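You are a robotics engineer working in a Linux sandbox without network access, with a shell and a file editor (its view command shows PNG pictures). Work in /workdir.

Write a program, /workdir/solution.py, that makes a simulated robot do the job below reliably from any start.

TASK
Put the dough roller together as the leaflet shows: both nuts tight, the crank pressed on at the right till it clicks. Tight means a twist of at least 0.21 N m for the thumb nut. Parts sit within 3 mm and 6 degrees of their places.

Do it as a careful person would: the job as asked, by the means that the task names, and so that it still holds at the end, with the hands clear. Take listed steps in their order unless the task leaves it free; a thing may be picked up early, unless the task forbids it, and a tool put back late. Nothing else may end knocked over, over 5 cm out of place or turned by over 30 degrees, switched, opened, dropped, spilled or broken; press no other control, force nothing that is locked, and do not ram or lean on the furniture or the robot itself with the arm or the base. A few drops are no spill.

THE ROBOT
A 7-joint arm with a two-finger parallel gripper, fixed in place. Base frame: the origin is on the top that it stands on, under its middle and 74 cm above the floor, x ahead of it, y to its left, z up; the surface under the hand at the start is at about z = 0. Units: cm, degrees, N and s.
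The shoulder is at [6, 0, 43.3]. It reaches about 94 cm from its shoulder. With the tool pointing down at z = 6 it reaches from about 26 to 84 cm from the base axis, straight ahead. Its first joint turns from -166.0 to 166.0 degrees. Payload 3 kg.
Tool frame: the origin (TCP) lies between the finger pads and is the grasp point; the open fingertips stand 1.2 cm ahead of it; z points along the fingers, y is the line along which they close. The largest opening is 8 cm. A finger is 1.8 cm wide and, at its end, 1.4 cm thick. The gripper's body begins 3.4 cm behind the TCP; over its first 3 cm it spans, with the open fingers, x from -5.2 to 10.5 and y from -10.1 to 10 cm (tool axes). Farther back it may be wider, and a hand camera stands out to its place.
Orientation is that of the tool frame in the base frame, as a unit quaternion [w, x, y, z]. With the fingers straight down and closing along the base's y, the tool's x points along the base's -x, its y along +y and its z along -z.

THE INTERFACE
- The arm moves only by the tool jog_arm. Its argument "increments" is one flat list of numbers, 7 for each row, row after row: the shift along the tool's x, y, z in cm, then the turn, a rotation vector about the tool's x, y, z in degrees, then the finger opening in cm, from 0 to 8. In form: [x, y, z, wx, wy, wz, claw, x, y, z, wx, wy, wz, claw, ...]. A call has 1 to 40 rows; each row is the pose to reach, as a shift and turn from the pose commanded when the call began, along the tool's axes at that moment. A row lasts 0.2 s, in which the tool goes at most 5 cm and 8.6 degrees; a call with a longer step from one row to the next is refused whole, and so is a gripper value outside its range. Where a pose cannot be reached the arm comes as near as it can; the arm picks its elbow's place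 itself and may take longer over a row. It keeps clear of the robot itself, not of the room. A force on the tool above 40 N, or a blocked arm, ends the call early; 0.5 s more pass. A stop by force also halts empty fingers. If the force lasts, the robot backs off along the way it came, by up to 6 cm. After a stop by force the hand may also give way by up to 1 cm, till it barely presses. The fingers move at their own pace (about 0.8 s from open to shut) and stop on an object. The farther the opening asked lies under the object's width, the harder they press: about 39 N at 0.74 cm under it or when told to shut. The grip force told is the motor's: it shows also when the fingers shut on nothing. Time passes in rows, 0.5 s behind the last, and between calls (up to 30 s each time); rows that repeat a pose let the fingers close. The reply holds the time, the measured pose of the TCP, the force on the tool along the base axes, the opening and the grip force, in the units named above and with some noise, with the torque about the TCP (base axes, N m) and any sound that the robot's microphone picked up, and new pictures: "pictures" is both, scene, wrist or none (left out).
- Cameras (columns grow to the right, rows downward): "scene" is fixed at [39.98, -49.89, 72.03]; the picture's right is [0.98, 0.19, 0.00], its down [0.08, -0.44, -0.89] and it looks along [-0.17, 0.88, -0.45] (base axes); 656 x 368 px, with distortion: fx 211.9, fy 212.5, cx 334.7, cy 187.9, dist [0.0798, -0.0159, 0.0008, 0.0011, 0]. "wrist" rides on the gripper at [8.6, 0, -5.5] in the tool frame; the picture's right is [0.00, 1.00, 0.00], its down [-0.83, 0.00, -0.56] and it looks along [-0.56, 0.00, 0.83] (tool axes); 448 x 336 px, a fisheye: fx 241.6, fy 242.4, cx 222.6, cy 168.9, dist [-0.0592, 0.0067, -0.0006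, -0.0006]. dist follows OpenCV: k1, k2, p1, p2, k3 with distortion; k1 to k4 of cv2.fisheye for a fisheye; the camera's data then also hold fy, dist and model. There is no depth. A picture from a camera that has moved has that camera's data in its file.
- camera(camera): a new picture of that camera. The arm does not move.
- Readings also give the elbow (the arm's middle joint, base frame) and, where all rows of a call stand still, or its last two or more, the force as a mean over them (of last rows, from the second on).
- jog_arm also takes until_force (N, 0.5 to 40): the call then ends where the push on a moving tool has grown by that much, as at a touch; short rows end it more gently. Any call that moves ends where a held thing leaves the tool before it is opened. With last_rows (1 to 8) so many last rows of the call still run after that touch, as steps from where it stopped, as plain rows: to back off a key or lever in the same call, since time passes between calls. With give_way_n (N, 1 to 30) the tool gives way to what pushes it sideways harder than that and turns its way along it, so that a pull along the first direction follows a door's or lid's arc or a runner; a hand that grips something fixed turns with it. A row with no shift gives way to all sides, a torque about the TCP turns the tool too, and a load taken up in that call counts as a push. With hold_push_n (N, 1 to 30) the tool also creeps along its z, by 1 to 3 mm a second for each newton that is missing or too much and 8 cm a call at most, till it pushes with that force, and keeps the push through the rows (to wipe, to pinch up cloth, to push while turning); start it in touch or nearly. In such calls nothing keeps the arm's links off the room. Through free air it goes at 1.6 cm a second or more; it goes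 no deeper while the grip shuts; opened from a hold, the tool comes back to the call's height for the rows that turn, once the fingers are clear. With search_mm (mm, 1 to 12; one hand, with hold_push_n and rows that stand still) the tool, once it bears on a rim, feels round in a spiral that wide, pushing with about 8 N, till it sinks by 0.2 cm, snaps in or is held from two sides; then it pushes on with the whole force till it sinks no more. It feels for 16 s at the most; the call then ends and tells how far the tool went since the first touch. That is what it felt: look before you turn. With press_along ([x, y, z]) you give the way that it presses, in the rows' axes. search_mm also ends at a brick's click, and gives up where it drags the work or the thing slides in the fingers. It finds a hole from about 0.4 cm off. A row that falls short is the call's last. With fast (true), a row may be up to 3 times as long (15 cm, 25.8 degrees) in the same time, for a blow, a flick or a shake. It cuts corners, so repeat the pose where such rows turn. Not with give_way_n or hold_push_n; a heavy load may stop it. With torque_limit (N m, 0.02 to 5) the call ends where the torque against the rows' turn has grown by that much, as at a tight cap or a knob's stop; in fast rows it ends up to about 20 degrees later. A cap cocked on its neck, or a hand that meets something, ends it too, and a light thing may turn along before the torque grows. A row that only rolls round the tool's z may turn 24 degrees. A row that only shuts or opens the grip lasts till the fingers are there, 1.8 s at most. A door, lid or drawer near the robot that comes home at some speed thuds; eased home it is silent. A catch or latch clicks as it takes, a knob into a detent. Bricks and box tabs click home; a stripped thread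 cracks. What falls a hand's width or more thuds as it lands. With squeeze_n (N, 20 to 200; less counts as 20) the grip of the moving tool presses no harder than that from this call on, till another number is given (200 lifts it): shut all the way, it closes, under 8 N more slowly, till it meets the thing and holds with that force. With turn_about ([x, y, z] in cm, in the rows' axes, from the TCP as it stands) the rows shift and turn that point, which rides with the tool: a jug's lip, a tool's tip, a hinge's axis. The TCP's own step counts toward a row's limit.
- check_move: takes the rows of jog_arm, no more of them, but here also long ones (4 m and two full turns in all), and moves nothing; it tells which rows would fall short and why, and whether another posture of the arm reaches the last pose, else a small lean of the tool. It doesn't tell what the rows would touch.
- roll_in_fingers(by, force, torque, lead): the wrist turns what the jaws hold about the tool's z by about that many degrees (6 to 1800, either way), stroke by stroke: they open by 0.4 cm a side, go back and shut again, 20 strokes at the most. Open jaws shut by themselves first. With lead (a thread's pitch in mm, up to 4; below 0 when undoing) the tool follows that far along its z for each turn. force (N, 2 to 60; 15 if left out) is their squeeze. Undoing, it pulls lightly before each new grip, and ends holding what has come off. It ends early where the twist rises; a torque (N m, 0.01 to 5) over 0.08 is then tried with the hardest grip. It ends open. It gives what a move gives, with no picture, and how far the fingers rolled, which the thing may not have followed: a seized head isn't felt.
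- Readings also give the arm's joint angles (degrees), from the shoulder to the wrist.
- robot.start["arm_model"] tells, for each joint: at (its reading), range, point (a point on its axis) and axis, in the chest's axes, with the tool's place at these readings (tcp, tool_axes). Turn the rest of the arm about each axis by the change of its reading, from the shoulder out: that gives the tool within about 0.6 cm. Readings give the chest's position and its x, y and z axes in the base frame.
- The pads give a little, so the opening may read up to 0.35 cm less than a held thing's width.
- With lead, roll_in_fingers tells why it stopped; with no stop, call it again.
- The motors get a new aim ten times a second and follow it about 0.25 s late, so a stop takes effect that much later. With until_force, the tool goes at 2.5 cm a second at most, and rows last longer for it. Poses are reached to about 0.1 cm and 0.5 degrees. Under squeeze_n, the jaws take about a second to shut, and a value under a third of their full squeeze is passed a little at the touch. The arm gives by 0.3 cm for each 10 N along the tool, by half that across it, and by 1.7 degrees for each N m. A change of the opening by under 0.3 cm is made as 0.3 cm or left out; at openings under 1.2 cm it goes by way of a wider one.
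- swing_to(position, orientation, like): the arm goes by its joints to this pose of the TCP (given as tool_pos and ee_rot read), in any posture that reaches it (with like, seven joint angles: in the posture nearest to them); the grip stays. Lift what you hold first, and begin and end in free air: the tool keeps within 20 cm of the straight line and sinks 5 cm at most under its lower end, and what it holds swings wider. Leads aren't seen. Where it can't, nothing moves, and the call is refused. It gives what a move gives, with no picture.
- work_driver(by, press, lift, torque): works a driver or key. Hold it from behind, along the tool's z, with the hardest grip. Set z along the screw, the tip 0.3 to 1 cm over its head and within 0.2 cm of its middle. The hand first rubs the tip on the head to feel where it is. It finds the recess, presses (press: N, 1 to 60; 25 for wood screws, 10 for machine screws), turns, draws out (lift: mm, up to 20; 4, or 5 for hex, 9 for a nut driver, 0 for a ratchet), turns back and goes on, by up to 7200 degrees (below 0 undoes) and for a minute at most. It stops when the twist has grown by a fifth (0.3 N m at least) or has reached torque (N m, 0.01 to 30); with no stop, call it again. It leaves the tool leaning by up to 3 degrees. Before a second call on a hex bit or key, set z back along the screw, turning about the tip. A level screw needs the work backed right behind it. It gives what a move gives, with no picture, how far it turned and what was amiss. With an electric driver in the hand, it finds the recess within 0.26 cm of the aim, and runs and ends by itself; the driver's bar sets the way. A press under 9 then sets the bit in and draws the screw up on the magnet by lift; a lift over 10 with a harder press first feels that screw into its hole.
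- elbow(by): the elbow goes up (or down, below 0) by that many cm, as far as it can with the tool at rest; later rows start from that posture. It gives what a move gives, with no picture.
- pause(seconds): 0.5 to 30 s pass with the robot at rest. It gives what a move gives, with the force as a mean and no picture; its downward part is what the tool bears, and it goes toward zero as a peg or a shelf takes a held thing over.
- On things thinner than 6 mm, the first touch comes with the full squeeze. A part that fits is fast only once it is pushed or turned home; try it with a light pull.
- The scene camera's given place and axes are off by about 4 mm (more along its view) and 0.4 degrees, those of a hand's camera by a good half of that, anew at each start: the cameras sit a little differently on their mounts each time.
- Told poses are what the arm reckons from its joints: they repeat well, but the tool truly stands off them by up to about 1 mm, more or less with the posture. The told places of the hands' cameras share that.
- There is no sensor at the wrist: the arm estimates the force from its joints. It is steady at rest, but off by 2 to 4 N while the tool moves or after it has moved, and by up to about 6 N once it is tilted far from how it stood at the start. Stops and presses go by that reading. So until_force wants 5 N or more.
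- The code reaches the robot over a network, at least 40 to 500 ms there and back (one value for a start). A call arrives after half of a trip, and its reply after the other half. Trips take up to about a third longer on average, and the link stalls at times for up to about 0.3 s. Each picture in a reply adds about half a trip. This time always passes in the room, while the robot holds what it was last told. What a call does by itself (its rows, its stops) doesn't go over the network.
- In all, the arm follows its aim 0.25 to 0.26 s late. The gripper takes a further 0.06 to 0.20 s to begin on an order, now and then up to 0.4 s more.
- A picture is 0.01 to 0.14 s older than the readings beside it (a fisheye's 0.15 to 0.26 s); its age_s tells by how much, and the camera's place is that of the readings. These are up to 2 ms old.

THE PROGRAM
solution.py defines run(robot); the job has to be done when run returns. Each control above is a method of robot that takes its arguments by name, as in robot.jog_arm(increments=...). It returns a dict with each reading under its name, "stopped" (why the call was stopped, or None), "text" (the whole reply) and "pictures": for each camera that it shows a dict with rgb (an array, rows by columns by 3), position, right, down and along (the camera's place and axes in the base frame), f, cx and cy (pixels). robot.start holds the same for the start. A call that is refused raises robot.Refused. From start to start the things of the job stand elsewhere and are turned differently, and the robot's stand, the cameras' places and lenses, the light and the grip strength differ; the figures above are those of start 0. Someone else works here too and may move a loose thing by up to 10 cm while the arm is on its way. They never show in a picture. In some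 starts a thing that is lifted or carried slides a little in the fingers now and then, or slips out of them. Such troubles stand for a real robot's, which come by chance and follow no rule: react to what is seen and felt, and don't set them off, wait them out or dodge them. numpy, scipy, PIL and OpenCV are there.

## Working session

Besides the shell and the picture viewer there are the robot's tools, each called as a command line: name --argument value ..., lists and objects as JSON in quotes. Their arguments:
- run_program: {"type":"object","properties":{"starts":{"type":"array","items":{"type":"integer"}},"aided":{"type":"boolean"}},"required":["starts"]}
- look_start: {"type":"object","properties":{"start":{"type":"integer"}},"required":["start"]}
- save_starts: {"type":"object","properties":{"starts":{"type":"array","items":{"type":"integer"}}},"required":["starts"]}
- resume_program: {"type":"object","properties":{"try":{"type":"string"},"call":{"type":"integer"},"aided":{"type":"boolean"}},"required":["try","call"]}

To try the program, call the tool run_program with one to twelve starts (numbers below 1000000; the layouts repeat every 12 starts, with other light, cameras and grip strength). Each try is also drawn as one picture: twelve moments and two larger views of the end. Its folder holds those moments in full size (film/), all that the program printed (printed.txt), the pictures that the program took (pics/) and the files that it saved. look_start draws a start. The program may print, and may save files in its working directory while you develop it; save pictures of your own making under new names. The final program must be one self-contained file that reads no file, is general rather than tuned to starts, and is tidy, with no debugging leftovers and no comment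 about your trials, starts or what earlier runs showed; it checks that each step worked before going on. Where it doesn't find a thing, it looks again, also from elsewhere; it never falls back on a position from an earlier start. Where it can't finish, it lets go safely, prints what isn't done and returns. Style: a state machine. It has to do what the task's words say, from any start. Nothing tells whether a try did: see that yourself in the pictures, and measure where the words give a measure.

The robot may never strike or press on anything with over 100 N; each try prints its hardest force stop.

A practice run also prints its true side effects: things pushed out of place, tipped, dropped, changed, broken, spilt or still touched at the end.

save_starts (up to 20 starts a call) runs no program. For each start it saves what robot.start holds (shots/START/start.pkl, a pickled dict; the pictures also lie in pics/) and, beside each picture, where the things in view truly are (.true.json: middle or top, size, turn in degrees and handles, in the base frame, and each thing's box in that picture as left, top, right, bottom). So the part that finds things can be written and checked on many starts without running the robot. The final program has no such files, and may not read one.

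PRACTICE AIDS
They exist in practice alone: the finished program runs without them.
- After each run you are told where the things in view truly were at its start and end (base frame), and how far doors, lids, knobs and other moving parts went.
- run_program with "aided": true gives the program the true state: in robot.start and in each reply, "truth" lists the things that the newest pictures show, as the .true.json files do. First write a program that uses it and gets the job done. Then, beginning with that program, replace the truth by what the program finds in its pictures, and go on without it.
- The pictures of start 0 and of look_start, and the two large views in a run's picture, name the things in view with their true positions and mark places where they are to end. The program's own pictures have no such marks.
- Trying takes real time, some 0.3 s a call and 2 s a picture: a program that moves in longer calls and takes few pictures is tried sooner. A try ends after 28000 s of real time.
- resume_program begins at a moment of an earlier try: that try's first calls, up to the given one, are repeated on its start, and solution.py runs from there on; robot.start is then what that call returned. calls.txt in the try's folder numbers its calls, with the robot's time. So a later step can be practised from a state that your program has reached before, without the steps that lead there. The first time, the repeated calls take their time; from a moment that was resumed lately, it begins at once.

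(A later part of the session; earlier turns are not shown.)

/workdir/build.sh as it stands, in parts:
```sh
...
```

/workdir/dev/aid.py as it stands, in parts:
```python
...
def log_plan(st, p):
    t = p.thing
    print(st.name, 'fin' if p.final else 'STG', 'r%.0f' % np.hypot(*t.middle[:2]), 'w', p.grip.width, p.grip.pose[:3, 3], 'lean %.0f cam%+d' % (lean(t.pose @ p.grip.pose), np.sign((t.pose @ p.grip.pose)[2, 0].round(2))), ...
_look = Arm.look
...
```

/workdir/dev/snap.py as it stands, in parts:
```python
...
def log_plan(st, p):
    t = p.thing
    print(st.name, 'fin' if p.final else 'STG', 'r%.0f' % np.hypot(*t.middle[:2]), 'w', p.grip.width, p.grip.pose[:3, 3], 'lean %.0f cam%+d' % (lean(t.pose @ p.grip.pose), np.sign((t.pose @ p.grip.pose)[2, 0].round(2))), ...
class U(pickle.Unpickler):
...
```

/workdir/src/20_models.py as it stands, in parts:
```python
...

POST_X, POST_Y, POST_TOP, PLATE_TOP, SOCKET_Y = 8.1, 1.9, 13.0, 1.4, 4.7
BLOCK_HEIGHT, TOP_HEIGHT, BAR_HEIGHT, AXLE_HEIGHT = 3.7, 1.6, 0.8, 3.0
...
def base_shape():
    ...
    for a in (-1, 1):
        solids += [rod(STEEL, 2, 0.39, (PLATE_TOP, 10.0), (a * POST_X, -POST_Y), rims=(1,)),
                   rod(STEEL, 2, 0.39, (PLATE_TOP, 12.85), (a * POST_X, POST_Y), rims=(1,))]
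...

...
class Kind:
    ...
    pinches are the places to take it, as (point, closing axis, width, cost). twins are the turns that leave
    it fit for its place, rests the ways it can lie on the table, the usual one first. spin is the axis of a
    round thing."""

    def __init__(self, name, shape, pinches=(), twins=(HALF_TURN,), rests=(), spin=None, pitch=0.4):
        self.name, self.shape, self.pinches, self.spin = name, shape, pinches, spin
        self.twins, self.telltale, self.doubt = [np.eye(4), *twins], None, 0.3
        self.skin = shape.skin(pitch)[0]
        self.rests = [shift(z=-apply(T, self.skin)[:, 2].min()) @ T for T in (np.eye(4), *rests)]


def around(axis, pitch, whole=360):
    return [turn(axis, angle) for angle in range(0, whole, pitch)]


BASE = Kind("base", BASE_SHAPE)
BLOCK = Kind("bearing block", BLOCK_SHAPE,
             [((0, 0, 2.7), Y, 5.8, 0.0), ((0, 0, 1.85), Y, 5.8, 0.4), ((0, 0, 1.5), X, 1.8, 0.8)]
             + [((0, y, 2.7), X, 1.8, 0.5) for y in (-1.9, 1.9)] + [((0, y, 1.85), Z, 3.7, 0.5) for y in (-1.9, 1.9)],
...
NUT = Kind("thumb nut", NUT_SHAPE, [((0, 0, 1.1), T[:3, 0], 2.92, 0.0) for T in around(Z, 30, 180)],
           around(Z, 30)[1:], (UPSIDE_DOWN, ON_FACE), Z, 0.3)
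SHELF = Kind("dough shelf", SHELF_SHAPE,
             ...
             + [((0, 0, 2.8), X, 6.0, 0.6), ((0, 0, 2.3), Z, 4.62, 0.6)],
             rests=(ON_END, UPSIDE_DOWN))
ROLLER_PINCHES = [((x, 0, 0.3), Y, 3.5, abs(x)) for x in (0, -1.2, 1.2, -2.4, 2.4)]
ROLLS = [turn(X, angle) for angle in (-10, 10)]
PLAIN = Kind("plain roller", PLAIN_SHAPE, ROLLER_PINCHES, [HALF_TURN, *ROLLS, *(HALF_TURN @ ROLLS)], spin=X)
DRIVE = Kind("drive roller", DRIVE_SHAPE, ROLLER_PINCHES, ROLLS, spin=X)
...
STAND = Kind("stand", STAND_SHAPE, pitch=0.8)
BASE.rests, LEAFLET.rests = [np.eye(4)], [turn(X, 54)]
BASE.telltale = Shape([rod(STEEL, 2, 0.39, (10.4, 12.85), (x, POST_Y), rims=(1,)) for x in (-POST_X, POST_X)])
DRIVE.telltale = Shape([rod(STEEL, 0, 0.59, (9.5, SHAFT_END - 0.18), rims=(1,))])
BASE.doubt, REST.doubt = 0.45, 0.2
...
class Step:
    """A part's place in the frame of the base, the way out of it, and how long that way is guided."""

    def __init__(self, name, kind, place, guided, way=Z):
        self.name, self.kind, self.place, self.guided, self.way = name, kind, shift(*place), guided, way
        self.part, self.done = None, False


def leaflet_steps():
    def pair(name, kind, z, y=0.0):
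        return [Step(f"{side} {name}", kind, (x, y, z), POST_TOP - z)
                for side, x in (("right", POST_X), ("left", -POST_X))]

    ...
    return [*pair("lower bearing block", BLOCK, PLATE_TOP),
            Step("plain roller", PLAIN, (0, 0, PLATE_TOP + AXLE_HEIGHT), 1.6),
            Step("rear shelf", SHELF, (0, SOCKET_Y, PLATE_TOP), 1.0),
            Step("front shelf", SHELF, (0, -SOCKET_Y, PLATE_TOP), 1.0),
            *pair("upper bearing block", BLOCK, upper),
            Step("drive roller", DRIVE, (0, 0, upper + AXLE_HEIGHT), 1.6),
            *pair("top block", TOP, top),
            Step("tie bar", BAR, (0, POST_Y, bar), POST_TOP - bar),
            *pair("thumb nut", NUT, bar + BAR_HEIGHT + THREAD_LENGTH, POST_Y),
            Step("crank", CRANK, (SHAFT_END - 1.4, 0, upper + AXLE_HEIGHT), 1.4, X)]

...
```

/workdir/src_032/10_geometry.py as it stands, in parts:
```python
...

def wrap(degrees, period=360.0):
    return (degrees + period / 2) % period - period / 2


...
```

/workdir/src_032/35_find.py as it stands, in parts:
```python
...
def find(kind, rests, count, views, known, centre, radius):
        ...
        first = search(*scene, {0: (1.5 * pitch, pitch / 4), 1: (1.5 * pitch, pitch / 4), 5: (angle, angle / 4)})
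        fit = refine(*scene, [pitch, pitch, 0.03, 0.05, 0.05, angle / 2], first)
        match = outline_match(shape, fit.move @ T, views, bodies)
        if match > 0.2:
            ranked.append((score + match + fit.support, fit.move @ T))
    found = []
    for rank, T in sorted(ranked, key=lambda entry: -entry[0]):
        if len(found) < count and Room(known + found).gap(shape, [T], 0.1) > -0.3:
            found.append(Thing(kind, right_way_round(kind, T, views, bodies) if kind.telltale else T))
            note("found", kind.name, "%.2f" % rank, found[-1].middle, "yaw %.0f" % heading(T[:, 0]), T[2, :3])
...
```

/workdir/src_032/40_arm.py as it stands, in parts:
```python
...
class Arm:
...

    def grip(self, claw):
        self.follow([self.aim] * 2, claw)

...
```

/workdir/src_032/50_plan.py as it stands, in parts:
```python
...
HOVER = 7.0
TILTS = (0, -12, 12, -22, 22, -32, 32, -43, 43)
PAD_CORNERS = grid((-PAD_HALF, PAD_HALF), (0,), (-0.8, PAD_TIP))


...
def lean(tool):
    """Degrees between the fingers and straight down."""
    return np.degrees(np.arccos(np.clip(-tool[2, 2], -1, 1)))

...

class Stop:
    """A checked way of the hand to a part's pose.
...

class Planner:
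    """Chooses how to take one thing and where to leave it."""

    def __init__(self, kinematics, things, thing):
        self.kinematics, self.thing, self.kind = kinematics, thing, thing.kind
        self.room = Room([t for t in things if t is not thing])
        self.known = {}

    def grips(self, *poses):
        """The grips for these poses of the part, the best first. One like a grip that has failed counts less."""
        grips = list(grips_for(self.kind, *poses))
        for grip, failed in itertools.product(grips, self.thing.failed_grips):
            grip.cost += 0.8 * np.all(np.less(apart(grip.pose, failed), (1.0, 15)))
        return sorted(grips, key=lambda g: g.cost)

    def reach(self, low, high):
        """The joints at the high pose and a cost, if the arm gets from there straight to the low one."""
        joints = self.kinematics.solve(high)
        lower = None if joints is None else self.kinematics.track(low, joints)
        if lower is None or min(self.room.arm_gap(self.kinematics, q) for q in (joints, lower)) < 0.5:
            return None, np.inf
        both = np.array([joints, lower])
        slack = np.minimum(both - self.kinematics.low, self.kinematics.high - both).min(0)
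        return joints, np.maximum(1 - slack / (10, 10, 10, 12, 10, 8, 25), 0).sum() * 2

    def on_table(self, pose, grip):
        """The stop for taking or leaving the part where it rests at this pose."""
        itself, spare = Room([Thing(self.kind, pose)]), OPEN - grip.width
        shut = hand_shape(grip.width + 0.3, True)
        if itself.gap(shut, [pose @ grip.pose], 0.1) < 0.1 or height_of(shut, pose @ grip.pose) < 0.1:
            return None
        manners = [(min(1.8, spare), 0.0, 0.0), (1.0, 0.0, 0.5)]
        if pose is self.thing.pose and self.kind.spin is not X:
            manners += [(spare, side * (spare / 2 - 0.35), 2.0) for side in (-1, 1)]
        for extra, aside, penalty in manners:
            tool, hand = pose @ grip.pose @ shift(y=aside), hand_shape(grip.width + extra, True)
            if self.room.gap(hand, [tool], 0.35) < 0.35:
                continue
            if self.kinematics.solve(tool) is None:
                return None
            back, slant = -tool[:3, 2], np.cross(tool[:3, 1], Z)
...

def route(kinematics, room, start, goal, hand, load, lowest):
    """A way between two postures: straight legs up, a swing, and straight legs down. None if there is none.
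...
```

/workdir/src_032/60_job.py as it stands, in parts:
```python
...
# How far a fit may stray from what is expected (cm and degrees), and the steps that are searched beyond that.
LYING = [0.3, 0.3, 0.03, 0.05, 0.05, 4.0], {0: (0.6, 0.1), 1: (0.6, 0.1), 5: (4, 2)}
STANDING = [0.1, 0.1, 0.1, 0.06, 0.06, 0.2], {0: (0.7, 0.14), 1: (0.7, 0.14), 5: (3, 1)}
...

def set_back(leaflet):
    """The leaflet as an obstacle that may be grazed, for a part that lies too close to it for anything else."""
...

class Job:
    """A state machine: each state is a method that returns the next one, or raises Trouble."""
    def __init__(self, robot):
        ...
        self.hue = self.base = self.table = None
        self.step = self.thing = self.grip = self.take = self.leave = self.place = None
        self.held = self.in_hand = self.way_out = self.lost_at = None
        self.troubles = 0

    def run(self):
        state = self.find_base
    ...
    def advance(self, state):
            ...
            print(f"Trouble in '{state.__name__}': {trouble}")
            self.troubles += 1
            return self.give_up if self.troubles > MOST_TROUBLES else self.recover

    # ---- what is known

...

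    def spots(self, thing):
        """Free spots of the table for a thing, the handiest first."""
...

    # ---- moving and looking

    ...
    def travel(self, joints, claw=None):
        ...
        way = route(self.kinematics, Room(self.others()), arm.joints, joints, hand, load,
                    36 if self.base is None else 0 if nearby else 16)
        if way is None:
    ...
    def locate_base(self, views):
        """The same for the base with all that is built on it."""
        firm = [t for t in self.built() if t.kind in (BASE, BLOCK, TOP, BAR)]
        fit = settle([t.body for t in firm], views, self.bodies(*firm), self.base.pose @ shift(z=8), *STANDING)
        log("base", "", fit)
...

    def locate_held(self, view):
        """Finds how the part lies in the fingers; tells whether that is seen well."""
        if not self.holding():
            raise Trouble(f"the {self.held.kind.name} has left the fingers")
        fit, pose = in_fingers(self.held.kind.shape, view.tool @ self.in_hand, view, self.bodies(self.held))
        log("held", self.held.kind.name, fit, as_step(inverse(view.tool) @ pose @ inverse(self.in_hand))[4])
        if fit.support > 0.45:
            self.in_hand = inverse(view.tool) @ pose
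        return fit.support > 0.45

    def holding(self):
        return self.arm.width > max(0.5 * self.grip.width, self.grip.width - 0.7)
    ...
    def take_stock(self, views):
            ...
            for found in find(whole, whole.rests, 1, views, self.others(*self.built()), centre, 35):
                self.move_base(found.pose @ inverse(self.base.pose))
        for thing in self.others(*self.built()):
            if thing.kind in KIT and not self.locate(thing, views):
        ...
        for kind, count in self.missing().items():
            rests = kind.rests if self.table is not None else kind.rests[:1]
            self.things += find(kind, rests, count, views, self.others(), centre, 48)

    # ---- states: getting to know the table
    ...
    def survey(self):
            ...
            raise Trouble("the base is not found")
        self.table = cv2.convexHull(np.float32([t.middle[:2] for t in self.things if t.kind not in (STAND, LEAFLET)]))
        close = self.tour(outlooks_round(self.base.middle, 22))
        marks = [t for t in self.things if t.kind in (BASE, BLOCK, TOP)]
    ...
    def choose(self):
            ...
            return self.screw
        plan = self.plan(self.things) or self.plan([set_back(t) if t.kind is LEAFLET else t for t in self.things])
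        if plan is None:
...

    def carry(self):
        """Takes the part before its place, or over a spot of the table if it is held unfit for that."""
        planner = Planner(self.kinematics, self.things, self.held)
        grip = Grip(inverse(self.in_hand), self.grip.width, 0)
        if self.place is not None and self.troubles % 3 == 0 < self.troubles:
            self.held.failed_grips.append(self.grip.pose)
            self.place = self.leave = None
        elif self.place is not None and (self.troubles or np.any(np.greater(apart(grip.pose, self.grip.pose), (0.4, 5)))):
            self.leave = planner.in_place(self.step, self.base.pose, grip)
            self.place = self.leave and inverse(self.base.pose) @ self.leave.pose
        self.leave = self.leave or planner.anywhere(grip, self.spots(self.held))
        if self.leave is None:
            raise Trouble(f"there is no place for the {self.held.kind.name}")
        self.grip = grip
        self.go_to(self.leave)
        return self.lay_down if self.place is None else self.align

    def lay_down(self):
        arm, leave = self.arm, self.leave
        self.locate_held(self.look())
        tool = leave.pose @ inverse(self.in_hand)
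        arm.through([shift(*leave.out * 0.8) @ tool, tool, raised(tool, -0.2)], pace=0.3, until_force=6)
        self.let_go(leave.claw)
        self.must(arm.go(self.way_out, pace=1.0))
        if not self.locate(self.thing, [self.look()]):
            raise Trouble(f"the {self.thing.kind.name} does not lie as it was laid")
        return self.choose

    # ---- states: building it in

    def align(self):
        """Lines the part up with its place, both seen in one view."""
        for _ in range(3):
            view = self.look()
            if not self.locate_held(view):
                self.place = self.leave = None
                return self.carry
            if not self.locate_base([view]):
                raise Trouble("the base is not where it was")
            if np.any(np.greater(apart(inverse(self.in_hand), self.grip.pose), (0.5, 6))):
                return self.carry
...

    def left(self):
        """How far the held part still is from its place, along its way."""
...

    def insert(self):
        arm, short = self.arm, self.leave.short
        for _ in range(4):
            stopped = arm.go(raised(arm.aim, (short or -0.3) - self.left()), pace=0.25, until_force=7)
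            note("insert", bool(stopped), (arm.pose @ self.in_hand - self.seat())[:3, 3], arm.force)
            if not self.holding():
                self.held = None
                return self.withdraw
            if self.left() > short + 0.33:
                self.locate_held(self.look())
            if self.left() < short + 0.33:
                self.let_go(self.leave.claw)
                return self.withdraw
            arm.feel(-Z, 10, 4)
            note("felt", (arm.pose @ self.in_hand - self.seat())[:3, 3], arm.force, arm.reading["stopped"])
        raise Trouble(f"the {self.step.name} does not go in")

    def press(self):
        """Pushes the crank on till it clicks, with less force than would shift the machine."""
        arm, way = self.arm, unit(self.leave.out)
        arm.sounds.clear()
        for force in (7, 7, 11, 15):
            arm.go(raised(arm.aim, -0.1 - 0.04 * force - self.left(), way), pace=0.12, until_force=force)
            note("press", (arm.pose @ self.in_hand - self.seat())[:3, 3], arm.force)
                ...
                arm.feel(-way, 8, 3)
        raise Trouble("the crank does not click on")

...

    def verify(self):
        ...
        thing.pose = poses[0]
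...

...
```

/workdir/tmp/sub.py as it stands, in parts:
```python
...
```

```bash
cd /workdir && cat > tmp/e.py <<'EOF'
exec(open('tmp/sub.py').read())
# ---- models
sub('m','''        self.rests = [shift(z=-apply(T, self.skin)[:, 2].min()) @ T for T in (np.eye(4), *rests)]
''','''        self.rests = [shift(z=-apply(T, self.skin)[:, 2].min()) @ T for T in (np.eye(4), *rests)]
        self.balance = self.skin.mean(0)
        mirrors = [T for T in self.twins if np.allclose(apply(T, shape.centre), shape.centre, atol=0.05)]
        postures = {tuple(np.round((rest @ T)[2, :3], 2) + 0): rest @ T for rest in self.rests for T in mirrors}
        self.postures = [shift(*apply(T, shape.centre) * (-1, -1, 0)) @ T for T in postures.values()]

    def askew(self, pose):
        """By how many degrees the thing lies tipped over in this pose."""
        return min(angle_between(pose[2, :3], twin[2, :3]) for twin in self.twins)
''')
sub('m','''it fit for its place, rests the ways it can lie on the table, the usual one first. spin is the axis of a
    round thing."""

    def __init__(self, name, shape, pinches=(), twins=(HALF_TURN,), rests=(), spin=None, pitch=0.4):
        self.name, self.shape, self.pinches, self.spin = name, shape, pinches, spin
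''','''it fit for its place, rests the ways it can lie on the table, the usual one first. postures are the rests
    with all that look the same."""

    def __init__(self, name, shape, pinches=(), twins=(HALF_TURN,), rests=(), pitch=0.4):
        self.name, self.shape, self.pinches = name, shape, pinches
''')
sub('m','(UPSIDE_DOWN, ON_FACE), Z, 0.3)','(UPSIDE_DOWN, ON_FACE), 0.3)')
sub('m',', spin=X)',')',0)
sub('m','''             rests=(ON_END, UPSIDE_DOWN))
ROLLER''','''             rests=(turn(X, 104), UPSIDE_DOWN))
ROLLER''')
sub('m','''BASE.rests, LEAFLET.rests = [np.eye(4)], [turn(X, 54)]
''','''BASE.rests, LEAFLET.rests = [np.eye(4)], [turn(X, 54)]
LEAFLET.skin = Solid(WHITE, 22.5, (0.6, 32.0), (-0.3, 0.8)).skin(1.0)[0]  # it is only roughly located
''')
sub('g','''def wrap(degrees, period=360.0):
    return (degrees + period / 2) % period - period / 2
''','''def angle_between(u, v):
    return np.degrees(np.arccos(np.clip(np.dot(u, v), -1, 1)))
''')
# ---- planner
s=open('src/50_plan.py').read()
s=s.replace('''    return np.degrees(np.arccos(np.clip(-tool[2, 2], -1, 1)))''','''    return angle_between(tool[:3, 2], -Z)''')
s=s.replace('''TILTS = (0, -12, 12, -22, 22, -32, 32, -43, 43)
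''','''TILTS = (0, -12, 12, -22, 22, -32, 32, -43, 43)
YAWS = (0, 180, 90, 270, 45, 135, 225, 315)
''')
a=s.index('class Stop:'); b=s.index('class Planner:')
s=s[:a]+'''def tippings(kind, posture, start):
    """A posture, and the same on its edge, part of the way back to the start pose, so that it falls into it."""
    yield 0, posture
    back = unit((posture[:3, :3] @ start[2, :3]) * (1, 1, 0))
    skin = apply(posture, kind.skin)
    for tip in (10, 20, 30) if angle_between(posture[2, :3], start[2, :3]) > 45 else ():
        T = turn(np.cross(back, Z), tip)
        edge = skin[apply(T, skin)[:, 2].argmin()]
        T = shift(*edge * (1, 1, 0) - apply(T, edge)) @ T @ posture
        if (apply(T, kind.balance) - edge) @ back > 0.2:
            yield tip, T


class Stop:
    """A checked way of the hand to a part's pose.

    The hand waits at the shift out from it, in the posture joints. claw is the opening to come or go with,
    and short is how far before the pose the hand has to let go."""

    def __init__(self, pose, out, joints, claw, cost, short=0.0):
        self.pose, self.out, self.joints, self.claw, self.cost, self.short = pose, out, joints, claw, cost, short


class Plan:
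    """How to take a thing and where to leave it. Without a stop to leave it at, it is dragged.

    lands is the pose in which it comes to lie on the table, unless it goes to its place."""

    def __init__(self, thing, grip, take, leave, lands=None):
        self.thing, self.grip, self.take, self.leave, self.lands = thing, grip, take, leave, lands
        self.cost = grip.cost + take.cost + (leave.cost if leave else 0)


'''+s[b:]
a=s.index('class Planner:'); b=s.index('def route(')
s=s[:a]+'''class Planner:
    """Chooses how to bring one thing to the place of a step, on the base at this pose."""

    def __init__(self, kinematics, things, thing, step, base):
        self.kinematics, self.thing, self.kind, self.step, self.base = kinematics, thing, thing.kind, step, base
        self.room = Room([t for t in things if t is not thing])
        self.known = {}

    def once(self, method, *arguments):
        """The result of a method for some poses and a grip, worked out only the first time."""
        *poses, grip = arguments
        key = method.__name__, tuple(np.round([*poses, grip.pose], 2).ravel())
        if key not in self.known:
            self.known[key] = method(*arguments)
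        return self.known[key]

    def grips(self, *poses):
        """The grips for these poses of the part, the best first. One like a grip that has failed counts less."""
        grips = list(grips_for(self.kind, *poses))
        for grip, failed in itertools.product(grips, self.thing.failed_grips):
            grip.cost += 0.8 * np.all(np.less(apart(grip.pose, failed), (1.0, 15)))
        return sorted(grips, key=lambda g: g.cost)

    def reach(self, low, high):
        """The joints at the high pose and a cost, if the arm gets from there straight to the low one."""
        joints = self.kinematics.solve(high)
        lower = None if joints is None else self.kinematics.track(low, joints)
        if lower is None or min(self.room.arm_gap(self.kinematics, q) for q in (joints, lower)) < 0.5:
            return None, np.inf
        both = np.array([joints, lower])
        slack = np.minimum(both - self.kinematics.low, self.kinematics.high - both).min(0)
        return joints, np.maximum(1 - slack / (10, 10, 10, 12, 10, 8, 25), 0).sum() * 2

    def on_table(self, pose, grip):
        """The stop for taking or leaving the part where it rests at this pose."""
        itself, tool = Room([Thing(self.kind, pose)]), pose @ grip.pose
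        shut = hand_shape(grip.width + 0.3, True)
        if height_of(shut, tool) < 0.1 or itself.gap(shut, [tool], 0.1) < 0.1:
            return None
        for extra, penalty in ((min(1.8, OPEN - grip.width), 0.0), (1.0, 0.5)):
            hand = hand_shape(grip.width + extra, True)
            if self.room.gap(hand, [tool], 0.35) < 0.35:
                continue
            if self.kinematics.solve(tool) is None:
                return None
            back, slant = -tool[:3, 2], np.cross(tool[:3, 1], Z)
            for out, height in ((Z, HOVER), (back, HOVER), (back, HOVER / 2),
                                (unit(Z + slant), HOVER), (unit(Z - slant), HOVER)):
                heights = steps(0, height, 1.2)
                way = [raised(tool, h, out) for h in heights]
                gap = min(self.room.gap(hand, way, 1.2), itself.gap(hand, way, 0.4) * 3)
                if gap >= 0.35 and self.clears(pose, heights[:, None] * out) > 0.35:
                    joints, cost = self.reach(tool, way[-1])
                    if joints is not None:
                        cost += penalty + 1.2 - gap + (HOVER - height) / 7 + 1 - out[2]
                        return Stop(pose, out * height, joints, grip.width + extra, cost)
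        return None

    def clears(self, pose, shifts, enough=0.7):
        """The part's gap at the end of these shifts, or 0 if it comes close to anything anew."""
        gaps = self.room.gaps(self.kind.shape, [shift(*s) @ pose for s in shifts], enough)
        near = np.minimum(gaps, 0.7)
        return gaps[-1] * np.all(near > np.maximum.accumulate(near) - 0.15)

    def in_place(self, grip):
        """The best stop for putting the part in its place with this grip."""
        poses = [self.base @ self.step.place @ twin for twin in self.kind.twins]
        stops = [self.into(pose, grip) for pose in poses if lean(pose @ grip.pose) < 50]
        return min(filter(None, stops), key=lambda s: s.cost, default=None)

    def into(self, pose, grip):
        """The stop for putting the part in its place at this very pose."""
        tool, way, claw = pose @ grip.pose, self.base[:3, :3] @ self.step.way, np.clip(grip.width + 0.6, 1.3, OPEN)
        hand = hand_shape(claw, True)
        heights = np.r_[0, 0.3, 0.6, 0.75, steps(1.2, self.step.guided + 1.0, 0.8)]
        gaps = np.minimum.accumulate(self.room.gaps(hand, [raised(tool, h, way) for h in heights], 1.0)[::-1])[::-1]
        costs = np.interp(gaps, (0.08, 0.3, 1.0), (3.0, 0.5, 0.0)) + np.interp(heights, (0, 1, 6), (0, 1.2, 4))
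        costs[(gaps < 0.08) | (heights > self.step.falls)] = np.inf
        short = heights[costs.argmin()]
        if np.isinf(costs.min()) or height_of(hand, tool) < 0.3:
            return None
        joints, cost = self.reach(raised(tool, short, way), raised(tool, heights[-1], way))
        cost += costs.min() + abs(tool[2, 1])
        return None if joints is None else Stop(pose, heights[-1] * way, joints, claw, cost, short)

    def direct(self, start, bound=np.inf):
        """The best plan that brings the part from the start pose to its place in one grip."""
        best = None
        for grip in self.grips(start):
            if grip.cost >= bound:
                break
            leave = self.once(self.in_place, grip)
            take = leave and grip.cost + leave.cost < bound and self.once(self.on_table, start, grip)
            if take and grip.cost + leave.cost + take.cost < bound:
                best = Plan(self.thing, grip, take, leave)
                bound = best.cost
        return best

    def layings(self, posture, spot):
        """The moves that bring a posture to a spot of the table with room round it."""
        moves = [shift(*spot) @ turn(Z, heading(spot) + yaw) for yaw in YAWS]
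        return [T for T in moves if self.room.gap(self.kind.shape, [T @ posture], 1.5) >= 1.5]

    def transfers(self, start, posture, spot):
        """Plans that lay the part from the start pose down in a posture at a spot, the best for each way round."""
        options = []
        for tip, tipped in tippings(self.kind, posture, start):
            grips = (g for g in self.grips(start, tipped) if self.once(self.on_table, start, g))
            options += [(grip, tipped, tip / 25) for grip in itertools.islice(grips, 6)]
        options.sort(key=lambda option: option[0].cost + option[2])
        for move in self.layings(posture, spot) if options else ():
            for grip, tipped, penalty in options:
                leave = self.on_table(move @ tipped, grip)
                if leave:
                    leave.cost += penalty
                    yield Plan(self.thing, grip, self.once(self.on_table, start, grip), leave, move @ posture)
                    break

    def by_way_of(self, start, postures, spots, onward):
        """The best transfer to the first of the spots from which onward finds a plan."""
        for spot in spots:
            plans = sorted((p for T in postures for p in self.transfers(start, T, spot)), key=lambda p: p.cost)
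            pairs = ((plan, onward(plan.lands, spot)) for plan in plans)
            pairs = list(itertools.islice((pair for pair in pairs if pair[1]), 3))
            if pairs:
                plan, then = min(pairs, key=lambda pair: pair[0].cost + pair[1].cost)
                plan.cost += then.cost
                return plan
        return None

    def onward(self, start, spot):
        """A plan that goes on with the part from a spot: to its place, or nearer to upright."""
        return self.direct(start) or self.righted(start, [spot])

    def righted(self, start, spots):
        """A plan that lays the part down a quarter turn nearer to upright."""
        askew = self.kind.askew
        postures = [T for T in self.kind.postures
                    if askew(T) < askew(start) - 45 and angle_between(T[2, :3], start[2, :3]) < 110]
        return self.by_way_of(start, postures, spots, self.onward)

    def staged(self, spots):
        """A plan that lays the part down nearer to upright, or else as it lies but handier."""
        start = self.thing.pose
        same = max(self.kind.postures, key=lambda T: T[2, :3] @ start[2, :3])
        return self.righted(start, spots) or self.by_way_of(start, [same], spots, self.onward)

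    def anywhere(self, grip, spots):
        """A stop for laying the part down as it is held."""
        postures = sorted((T for T in self.kind.postures if lean(T @ grip.pose) < 60), key=self.kind.askew)
        for drop, posture, spot in itertools.product((0, 0.8), postures, spots):
            stops = [self.on_table(raised(move @ posture, drop), grip) for move in self.layings(posture, spot)]
            if any(stops):
                return min(filter(None, stops), key=lambda s: s.cost)
        return None

    def dragged(self, table):
        """A plan that draws the part into the open under the shut fingertips."""
        start, hand = self.thing.pose, hand_shape(0.0, True)
        skin, middle = apply(start, self.kind.skin), apply(start, self.kind.balance)
        top = np.r_[middle[:2], skin[np.linalg.norm((skin - middle)[:, :2], axis=1) < 1.2, 2].max()]
        strokes = []
        for yaw, length in itertools.product(range(0, 360, 30), (3, 6, 9)):
            shifts = steps(0, length, 0.75)[:, None] * turn(Z, yaw)[:3, 0]
            gap, end = self.clears(start, shifts, 7.0), top + shifts[-1]
            if gap > 0.7 and table.depth(end) > 4:
                strokes.append((abs(np.hypot(*end[:2]) - 58) / 10 + length / 10 - gap, shifts))
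        strokes.sort(key=lambda stroke: stroke[0])
        for (_, shifts), tilt, yaw in itertools.product(strokes[:8], (0, 15, -15, 28), YAWS):
            tool = turn(Z, heading(top)) @ turn(Y, -tilt) @ turn(Z, yaw) @ DOWN
            tool = shift(*top - apply(tool, (0, 0, PAD_TIP))) @ tool
            end = shift(*shifts[-1]) @ tool
            way = [shift(*s) @ tool for s in shifts] + [raised(T, h) for T in (tool, end) for h in (2, 4, HOVER)]
            if self.room.gap(hand, way, 0.4) >= 0.4 and self.reach(end, raised(tool, HOVER))[0] is not None:
                joints, cost = self.reach(tool, raised(tool, HOVER))
                if joints is not None:
                    return Plan(self.thing, Grip(inverse(start) @ tool, 0.0, 0.0),
                                Stop(start, HOVER * Z, joints, 0.0, cost), None, shift(*shifts[-1]) @ start)
        return None


class Table:
    """The part of the table's top that the views show."""

    def __init__(self, views, things, centre):
        chart = Chart(views, [t.body for t in things], centre, 50, 1.0)
        patches, _ = ndimage.label(ndimage.binary_opening(chart.level(0, WOOD) > 0.6, np.ones((3, 3))))
        parts = np.float32([t.middle[:2] for t in things if t.kind not in (STAND, LEAFLET)])
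        wood = chart.cells[patches == np.bincount(patches[patches > 0], minlength=2)[1:].argmax() + 1]
        self.outline, self.used = cv2.convexHull(np.float32(np.vstack([wood, parts]))), cv2.convexHull(parts)

    def depth(self, point):
        """How far a point lies inside the edge, and inside the surroundings of the parts: walls may stand beyond."""
        edge, used = (cv2.pointPolygonTest(hull, tuple(map(float, point[:2])), True)
                      for hull in (self.outline, self.used))
        return min(edge, used + 18)

    def spots(self, things, count=10):
        """Free spots between the things, the handiest first."""
        cloud, spots = Room(things).cloud[:2, ::3].T, []
        cells = [(p, np.linalg.norm(cloud - p, axis=1).min()) for p in grid(*[steps(-90, 90, 3)] * 2)
                 if self.depth(p) > 7]
        for p, room in sorted(cells, key=lambda cell: abs(np.linalg.norm(cell[0]) - 56) / 5 - min(cell[1], 11)):
            if room > 3 and all(np.linalg.norm(p - spot[:2]) > 5 for spot in spots):
                spots.append(np.r_[p, 0])
        return spots[:count]


'''+s[b:]
open('src/50_plan.py','w').write(s)
sub('m','''    """A part's place in the frame of the base, the way out of it, and how long that way is guided."""

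    def __init__(self, name, kind, place, guided, way=Z):
        self.name, self.kind, self.place, self.guided, self.way = name, kind, shift(*place), guided, way
        self.part, self.done = None, False
''','''    """A part's place in the frame of the base, the way out of it, and how long that way is guided.

    falls is how far the part safely slides home by itself, and slack how high over its place it may seem."""

    def __init__(self, name, kind, place, guided, falls=0.0, slack=0.3, way=Z):
        self.name, self.kind, self.place, self.way = name, kind, shift(*place), way
        self.guided, self.falls, self.slack = guided, falls, slack
        self.part, self.done = None, False
''')
sub('m','''        return [Step(f"{side} {name}", kind, (x, y, z), POST_TOP - z)
''','''        return [Step(f"{side} {name}", kind, (x, y, z), POST_TOP - z, np.clip(SHORT_POST_TOP - 0.4 - z, 0, 5.5))
''')
sub('m','PLATE_TOP + AXLE_HEIGHT), 1.6)','PLATE_TOP + AXLE_HEIGHT), 1.6, 1.3)')
sub('m','upper + AXLE_HEIGHT), 1.6)','upper + AXLE_HEIGHT), 1.6, 1.3)')
sub('m','PLATE_TOP), 1.0)','PLATE_TOP), 1.0, 0.8)',0)
sub('m','POST_TOP - bar),','POST_TOP - bar, slack=0.13),')
sub('m','1.4, X)]','1.4, way=X)]')
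sub('m','POST_X, POST_Y, POST_TOP, PLATE_TOP, SOCKET_Y = 8.1, 1.9, 13.0, 1.4, 4.7','POST_X, POST_Y, POST_TOP, SHORT_POST_TOP, PLATE_TOP, SOCKET_Y = 8.1, 1.9, 13.0, 10.0, 1.4, 4.7')
sub('m','(PLATE_TOP, 10.0)','(PLATE_TOP, SHORT_POST_TOP)')
EOF
python tmp/e.py; grep -n "wrap(" src/*.py; python - <<'EOF'
import glob
for f in sorted(glob.glob('/workdir/src/[1-5]*.py')): exec(open(f).read())
np.set_printoptions(precision=2,suppress=True)
for k in (BLOCK,TOP,BAR,NUT,SHELF,PLAIN,DRIVE,CRANK):
    print(k.name,k.balance,[(round(k.askew(T)),round(apply(T,k.shape.centre)[2],2)) for T in k.postures])
# shelf side rest
for a in (72,74,76,78,102,104,106):
    P=apply(turn(X,a),SHELF.skin); P[:,2]-=P[:,2].min(); low=P[P[:,2]<0.05]; print(a,low[:,1].min().round(2),low[:,1].max().round(2),apply(turn(X,a),SHELF.balance)[1].round(2))
EOF
```

```text
bearing block [-0.    0.    1.57] [(0, np.float64(1.85)), (90, np.float64(0.9)), (90, np.float64(0.9)), (90, np.float64(2.9)), (90, np.float64(2.9)), (180, np.float64(1.85))]
top block [ 0.  -0.   0.8] [(0, np.float64(0.8)), (0, np.float64(0.8)), (90, np.float64(0.9)), (90, np.float64(0.9)), (90, np.float64(2.9)), (90, np.float64(2.9))]
tie bar [-0.  -0.   0.4] [(0, np.float64(0.4)), (90, np.float64(1.1)), (90, np.float64(1.1))]
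thumb nut [-0.   -0.    0.94] [(0, np.float64(0.8)), (180, np.float64(0.8)), (90, np.float64(1.45)), (90, np.float64(1.45)), (90, np.float64(1.45)), (90, np.float64(1.45)), (90, np.float64(1.45)), (90, np.float64(1.45)), (90, np.float64(1.45)), (90, np.float64(1.45)), (90, np.float64(1.45)), (90, np.float64(1.45)), (90, np.float64(1.45)), (90, np.float64(1.45))]
dough shelf [0.   0.   3.66] [(0, np.float64(3.04)), (104, np.float64(3.14)), (104, np.float64(3.14)), (180, np.float64(3.04))]
plain roller [ 0. -0. -0.] [(0, np.float64(1.74)), (0, np.float64(1.74)), (0, np.float64(1.74))]
drive roller [ 0.42 -0.    0.  ] [(0, np.float64(1.74)), (0, np.float64(1.74)), (0, np.float64(1.74))]
crank [1.53 3.48 0.  ] [(0, np.float64(1.09)), (0, np.float64(1.09)), (90, np.float64(2.46))]
72 -0.45 -0.45 -3.49
74 -0.4 -0.4 -3.52
76 -4.58 -0.35 -3.56
78 -4.53 -4.53 -3.58
102 -5.43 -5.43 -3.58
104 -5.3 -5.3 -3.56
106 -5.16 -5.16 -3.52
```

```bash
cd /workdir && cat > tmp/e.py <<'EOF'
exec(open('tmp/sub.py').read())
sub('m','turn(X, 104)','turn(X, 76)')
sub('a','''    def grip(self, claw):
''','''    def wiggle(self, push):
        """Pushes down while it circles and swivels a little, to free what has caught on a ledge."""
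        about = shift(*self.aim[:3, 3])
        poses = [about @ shift(0.18 * np.sin(3 * a), 0.18 * np.sin(4 * a)) @ turn(Z, np.sin(2 * a)) @ inverse(about)
                 @ self.aim for a in np.linspace(0, 2 * np.pi, 33)]
        return self.bear(poses, push)

    def bear(self, poses, push):
        """Runs one row for each pose while it keeps pushing down."""
        stopped = self.follow(poses, hold_push_n=push, press_along=(-Z @ self.aim[:3, :3]).tolist())
        self.aim = self.pose
        return stopped

    def grip(self, claw):
''')
sub('d','''    for rank, T in sorted(ranked, key=lambda entry: -entry[0]):
        if len(found) < count and Room(known + found).gap(shape, [T], 0.1) > -0.3:
''','''    for rank, T in sorted(ranked, key=lambda entry: -entry[0]):
        if len(found) < count and Room([t for t in known + found if t.kind is not LEAFLET]).gap(shape, [T], 0.1) > -0.3:
''')
sub('d','[pitch, pitch, 0.03, 0.05, 0.05, angle / 2]','[pitch, pitch, 0, 0, 0, angle / 2]')
sub('d','''        if match > 0.2:
''','''        if match > 0.2 and score + match + fit.support > 4.5 * kind.doubt:
''')
sub('j','LYING = [0.3, 0.3, 0.03, 0.05, 0.05, 4.0]','LYING = [0.3, 0.3, 0.0, 0.0, 0.0, 4.0]')
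s=open('src/60_job.py').read()
def between(a,b,new):
    global s
    i=s.index(a); j=s.index(b,i); s=s[:i]+new+s[j:]
between('def set_back(','class Job:','')
s=s.replace('''        self.step = self.thing = self.grip = self.take = self.leave = self.place = None
''','''        self.step = self.thing = self.grip = self.take = self.leave = self.place = self.lands = None
''')
between('    def spots(self, thing):','    # ---- moving and looking','''    def planner(self, thing):
        return Planner(self.kinematics, self.things, thing, self.step, self.base.pose)

    def plan(self):
        """The best way to bring a part for the step to its place, or first to a spot of the table."""
        planners, best = [self.planner(t) for t in self.things if t.kind is self.step.kind and not t.seated], None
        for planner in planners:
            best = planner.direct(planner.thing.pose, best.cost if best else np.inf) or best
        for planner in planners:
            if best is None or (best.grip.cost > 2.5 and best.lands is None):
                staged = planner.staged(self.table.spots(self.others(planner.thing)))
                best = staged if staged and (best is None or staged.cost < best.cost + 1) else best
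        for planner in planners:
            best = best or planner.dragged(self.table)
        return best

''')
s=s.replace('0 if nearby else 16)','0 if nearby else 16 if load is None else 10)')
s=s.replace('''        firm = [t for t in self.built() if t.kind in (BASE, BLOCK, TOP, BAR)]
''','''        x, y = self.base.pose[:2, 3]
        self.move_base(shift(x, y) @ turn(Z, heading(self.base.pose[:, 0])) @ inverse(self.base.pose))
        firm = [t for t in self.built() if t.kind in (BASE, BLOCK, TOP, BAR)]
''')
between('    def locate_held(','    def holding(','''    def locate_held(self, view):
        """Finds how the part lies in the fingers."""
        if not self.holding():
            raise Trouble(f"the {self.held.kind.name} has left the fingers")
        fit, pose = in_fingers(self.held.kind.shape, view.tool @ self.in_hand, view, self.bodies(self.held))
        log("held", self.held.kind.name, fit, fit.merit)
        note("moved", as_step(inverse(view.tool) @ pose @ inverse(self.in_hand)))
        self.in_hand = inverse(view.tool) @ pose

''')
s=s.replace('''                self.move_base(found.pose @ inverse(self.base.pose))
''','''                pose = min((found.pose @ twin for twin in whole.twins), key=lambda T: apart(T, self.base.pose)[1])
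                self.move_base(pose @ inverse(self.base.pose))
''')
s=s.replace('''            rests = kind.rests if self.table is not None else kind.rests[:1]
            self.things += find(kind, rests, count, views, self.others(), centre, 48)
''','''            found = find(kind, kind.rests, count, views, self.others(), centre, 48)
            self.things += [thing for thing in found if kind is LEAFLET or self.table.depth(thing.middle) > -2]
''')
s=s.replace('''        self.table = cv2.convexHull(np.float32([t.middle[:2] for t in self.things if t.kind not in (STAND, LEAFLET)]))
''','''        self.table = Table(views, self.things, self.base.middle)
''')
between('        plan = self.plan(self.things) or','    def carry(','''        plan = self.plan()
        if plan is None:
            raise Trouble(f"no {self.step.kind.name} is {'found' if self.step.kind in self.missing() else 'in reach'}")
        log_plan(self.step, plan)
        self.thing, self.grip, self.take, self.leave = plan.thing, plan.grip, plan.take, plan.leave
        self.lands, self.place = plan.lands, inverse(self.base.pose) @ plan.leave.pose if plan.lands is None else None
        return self.approach

    def approach(self):
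        self.go_to(self.take, self.take.claw)
        if not self.locate(self.thing, [self.look()]):
            raise Trouble(f"the {self.thing.kind.name} is not where it was")
        if apart(self.thing.pose, self.take.pose)[0] > 0.8:
            return self.choose
        return self.grasp if self.leave else self.drag

    def drag(self):
        """Presses on the part and draws it over the table."""
        arm, stroke = self.arm, (self.lands - self.take.pose)[:3, 3]
        tool = self.thing.pose @ self.grip.pose
        arm.through([raised(tool, 1.0), raised(tool, -0.5)], pace=0.3, until_force=6)
        if abs(arm.pose[2, 3] - tool[2, 3]) > 0.4:
            raise Trouble(f"the fingers did not meet the {self.thing.kind.name} as they should")
        self.way_out = shift(*stroke) @ self.way_out
        self.must(arm.bear([arm.aim] * 5 + line(arm.aim, shift(*stroke) @ arm.aim, 0.4), 8))
        self.must(arm.go(self.way_out, pace=1.0))
        arm.grip(OPEN)
        self.thing.pose = self.lands
        self.troubles += 0.5
        if not self.locate(self.thing, [self.look()]):
            raise Trouble(f"the {self.thing.kind.name} did not come along as it should")
        return self.choose

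    def pinch(self, out):
        """Comes down on the part from the shift out and shuts the fingers on it."""
        arm, tool = self.arm, self.thing.pose @ self.grip.pose
        self.must(arm.through([shift(*out * 0.8) @ tool, tool], pace=0.4, until_force=8))
        arm.grip(0.0)
        note("width", arm.width, self.grip.width, arm.reading["finger_force"])
        if not -0.45 < arm.width - self.grip.width < 0.25:
            raise Trouble(f"the fingers did not shut on the {self.thing.kind.name} as they should")
        self.held, self.in_hand = self.thing, inverse(self.grip.pose)

    def grasp(self):
        arm, thing = self.arm, self.thing
        thing.failed_grips.append(self.grip.pose)
        self.pinch(self.take.out)
        self.must(arm.through([shift(*self.take.out * 0.8) @ arm.aim, self.way_out], pace=0.5, until_force=14))
        self.locate_held(self.look())
        thing.failed_grips.pop()
        return self.carry

''')
between('    def carry(','    def left(','''    def carry(self):
        """Takes the part before its place, or over a spot of the table if it is held unfit for that."""
        planner, grip = self.planner(self.held), Grip(inverse(self.in_hand), self.grip.width, 0)
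        slid = np.any(np.greater(apart(grip.pose, self.grip.pose), (0.4, 5)))
        if self.place is not None and self.jams >= 2:
            self.held.failed_grips.append(self.grip.pose)
            self.place = self.leave = None
        elif self.place is not None and (self.troubles or slid):
            self.leave = planner.in_place(grip)
            self.place = self.leave and inverse(self.base.pose) @ self.leave.pose
        elif self.leave and slid:
            self.leave = planner.on_table(self.leave.pose, grip)
        if self.leave is None:
            self.leave = planner.anywhere(grip, self.table.spots(self.others()))
            if self.leave is None:
                raise Trouble(f"there is no place for the {self.held.kind.name}")
            self.lands = self.held.kind.grounded(self.leave.pose)
        self.grip = grip
        self.go_to(self.leave)
        return self.lay_down if self.place is None else self.align

    def lay_down(self):
        arm, leave = self.arm, self.leave
        self.locate_held(self.look())
        tool = leave.pose @ inverse(self.in_hand)
        arm.through([shift(*leave.out * 0.8) @ tool, tool, raised(tool, -0.2)], pace=0.3, until_force=6)
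        self.let_go(leave.claw)
        self.thing.pose, self.jams = self.lands, 0
        self.must(arm.go(self.way_out, pace=1.0))
        if not self.locate(self.thing, [self.look()]):
            raise Trouble(f"the {self.thing.kind.name} does not lie as it was laid")
        return self.choose

    # ---- states: building it in

    def align(self):
        """Lines the part up with its place, both seen in one view."""
        for _ in range(3):
            view = self.look()
            self.locate_held(view)
            if not self.locate_base([view]):
                raise Trouble("the base is not where it was")
            if np.any(np.greater(apart(inverse(self.in_hand), self.grip.pose), (0.5, 6))):
                return self.carry
            before = shift(*self.leave.out) @ self.seat() @ inverse(self.in_hand)
            close = np.all(np.less(apart(before, self.arm.pose), (0.45, 2.5)))
            self.must(self.arm.go(before, pace=0.3, until_force=10))
            self.way_out = before
            if close:
                break
        return self.press if self.step.kind is CRANK else self.insert

''')
between('    def insert(','    def press(','''    def insert(self):
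        """Lowers the part into its place, and feels for the way where it catches."""
        arm, short = self.arm, self.leave.short
        for _ in range(4):
            stopped = arm.go(raised(arm.aim, (short or -0.3) - self.left()), pace=0.25, until_force=7)
            note("insert", bool(stopped), (arm.pose @ self.in_hand - self.seat())[:3, 3], arm.force)
            if self.step.kind is BAR and self.holding() and self.left() < 1.2:
                arm.wiggle(10)
                note("wiggled", (arm.pose @ self.in_hand - self.seat())[:3, 3], arm.force, arm.reading["stopped"])
            if not self.holding():
                self.held = None
                return self.withdraw
            if self.left() > short + self.step.slack:
                self.locate_held(self.look())
            if self.left() < short + self.step.slack:
                self.let_go(self.leave.claw)
                return self.withdraw
            arm.feel(-Z, 10, 4)
            note("felt", (arm.pose @ self.in_hand - self.seat())[:3, 3], arm.force, arm.reading["stopped"])
        self.jams += 1
        raise Trouble(f"the {self.step.name} does not go in")

''')
s=s.replace('''        raise Trouble("the crank does not click on")''','''        self.jams += 1
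        raise Trouble("the crank does not click on")''')
s=s.replace("        self.troubles = 0\n\n    def run","        self.troubles = self.jams = 0\n\n    def run")
s=s.replace("self.step.done, self.troubles, self.lost_at = True, 0, None","self.step.done, self.troubles, self.jams, self.lost_at = True, 0, 0, None")
between('    def verify(','    def screw(','''    def verify(self):
        """Sees that the part sits in its place, from further outlooks if the first leaves a doubt."""
        thing, views, (freedom, spans) = self.thing, [self.look()], SEATED
        poses = [raised(self.seat(), height) for height in {0, self.leave.short}]
        if thing.kind is CRANK:  # it swings round by its weight
            poses, freedom, spans = [self.seat() @ twin for twin in CRANK.twins], [0.1] * 3 + [5, 1, 1], {3: (8, 2)}
        thing.pose = self.seat()
        for more in ([], outlooks_round(thing.middle, 22)[:3]):
            views += self.tour(more)
            fits = [(settle([(thing.kind.shape, T)], views, self.bodies(thing), T, freedom, spans), T) for T in poses]
            fit, pose = max(fits, key=lambda entry: entry[0].merit)
            off = as_step(inverse(self.seat() if thing.kind is not CRANK else pose) @ fit.move @ pose)
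            height = off[2] * self.seat()[2, 2]
            log("verify", thing.kind.name, fit, fit.merit)
            if fit.merit > 0.3 and np.abs(off[:2]).max() < 0.35 and np.abs(off[4:]).max() < 5:
                if -0.35 - THREAD_LENGTH * (thing.kind is NUT) < height < self.step.slack:
                    thing.pose, thing.seated, self.step.part = pose, True, thing
                    return self.screw if thing.kind is NUT else self.finish_step
                if height > 0 and more and self.troubles < MOST_TROUBLES:
                    thing.pose = fit.move @ pose
                    return self.reseat
        self.forget(thing, thing.middle)
        raise Trouble(f"the {self.step.name} is not in its place")

    def reseat(self):
        """Takes hold again of a part that sticks over its place."""
        planner, height = self.planner(self.thing), (self.thing.pose - self.seat())[2, 3]
        stops = [(grip, planner.into(self.seat(), grip)) for grip in planner.grips(self.seat())[:40]]
        stops = [(grip, stop) for grip, stop in stops if stop and stop.short < height]
        self.troubles += 1
        if not stops:
            raise Trouble(f"the {self.step.name} sticks where the fingers do not get to it")
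        self.grip, self.leave = min(stops, key=lambda entry: entry[0].cost + entry[1].cost)
        self.go_to(self.leave, self.leave.claw + 0.3)
        self.pinch(self.leave.out - height * Z)
        return self.insert

''')
s=s.replace('''                raise Trouble("the nut is not on its post")
''','''                self.troubles += 1
                self.step.part, nut.seated = None, False
                return self.verify if self.troubles < MOST_TROUBLES else self.give_up
''')
open('src/60_job.py','w').write(s)
sub('m','''    def askew(self, pose):''','''    def grounded(self, pose):
        return shift(z=-apply(pose, self.skin)[:, 2].min()) @ pose

    def askew(self, pose):''')
sub('m','[shift(z=-apply(T, self.skin)[:, 2].min()) @ T for T in (np.eye(4), *rests)]','[self.grounded(T) for T in (np.eye(4), *rests)]')
for f in ('dev/aid.py','dev/snap.py'):
    t=open(f).read()
    t=t.replace("'fin' if p.final else 'STG'","'fin' if p.lands is None else 'STG askew %.0f>%.0f to %s'%(t.kind.askew(t.pose),t.kind.askew(p.lands),p.lands[:2,3].round()) if p.leave else 'DRAG %s'%(p.lands-t.pose)[:2,3]").replace("p.leave.short","p.leave and p.leave.short").replace("p.leave.cost","p.leave.cost if p.leave else 0").replace("'aside',p.take.aside,","")
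    open(f,'w').write(t)
EOF
python tmp/e.py; sh build.sh dev/aid.py; grep -h "found" runs/032_start*/log.txt | grep -v Trouble | awk '{n=$2" "$3; if ($3 ~ /^[0-9]/) {n=$2; r=$3} else r=$4; if (!(n in m) || r<m[n]) m[n]=r; c[n]=c[n]" "r} END {for (k in m) print k, m[k]}'; grep -h "found crank\|found leaf\|found roller\|found base" runs/032_start*/log.txt | awk '{print $2,$3,$4}' | sort | awk '{printf "%s; ", $0}' | cut -c1-1500
```

```text
plain roller 1.82
bearing block 1.98
top block 0.89
base 1.70
dough shelf 1.40
roller rest 1.08
drive roller 1.55
leaflet 1.08
thumb nut 2.35
crank 0.94
machine 0.98
tie bar 2.21
base 1.70 [; base 1.83 [51.4; base 1.85 [28.89; base 1.88 [52.76; base 1.91 [; base 1.91 [29.23; base 1.94 [52.71; base 1.96 [; base 1.98 [; base 1.99 [47.76; base 2.04 [; base 2.06 [; base 2.06 [; base 2.07 [; base 2.09 [; base 2.11 [; base 2.11 [48.18; base 2.14 [; base 2.18 [51.21; base 2.29 [; base 2.30 [; base 2.31 [; base 2.31 [; base 2.33 [; crank 0.94 [; crank 1.26 [52.89; crank 1.54 [; crank 1.57 [; crank 1.61 [; crank 1.68 [; crank 1.70 [; crank 1.73 [; crank 1.73 [; crank 1.73 [63.14; crank 1.77 [; crank 1.78 [72.84; crank 1.84 [; crank 1.85 [; leaflet 1.08 [; leaflet 1.14 [; leaflet 1.27 [; leaflet 1.33 [; leaflet 1.42 [; leaflet 1.43 [; leaflet 1.43 [; leaflet 1.43 [; leaflet 1.43 [; leaflet 1.44 [; leaflet 1.50 [; leaflet 1.51 [; leaflet 1.56 [42.71; leaflet 1.60 [; leaflet 1.67 [; leaflet 1.71 [59.62; leaflet 1.80 [; leaflet 1.80 [61.04; leaflet 1.92 [; leaflet 1.98 [49.26; roller rest 1.08; roller rest 1.11; roller rest 1.13; roller rest 1.16; roller rest 1.19; roller rest 1.19; roller rest 1.27; roller rest 1.29; roller rest 1.32; roller rest 1.32; roller rest 1.33; roller rest 1.40; 
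```

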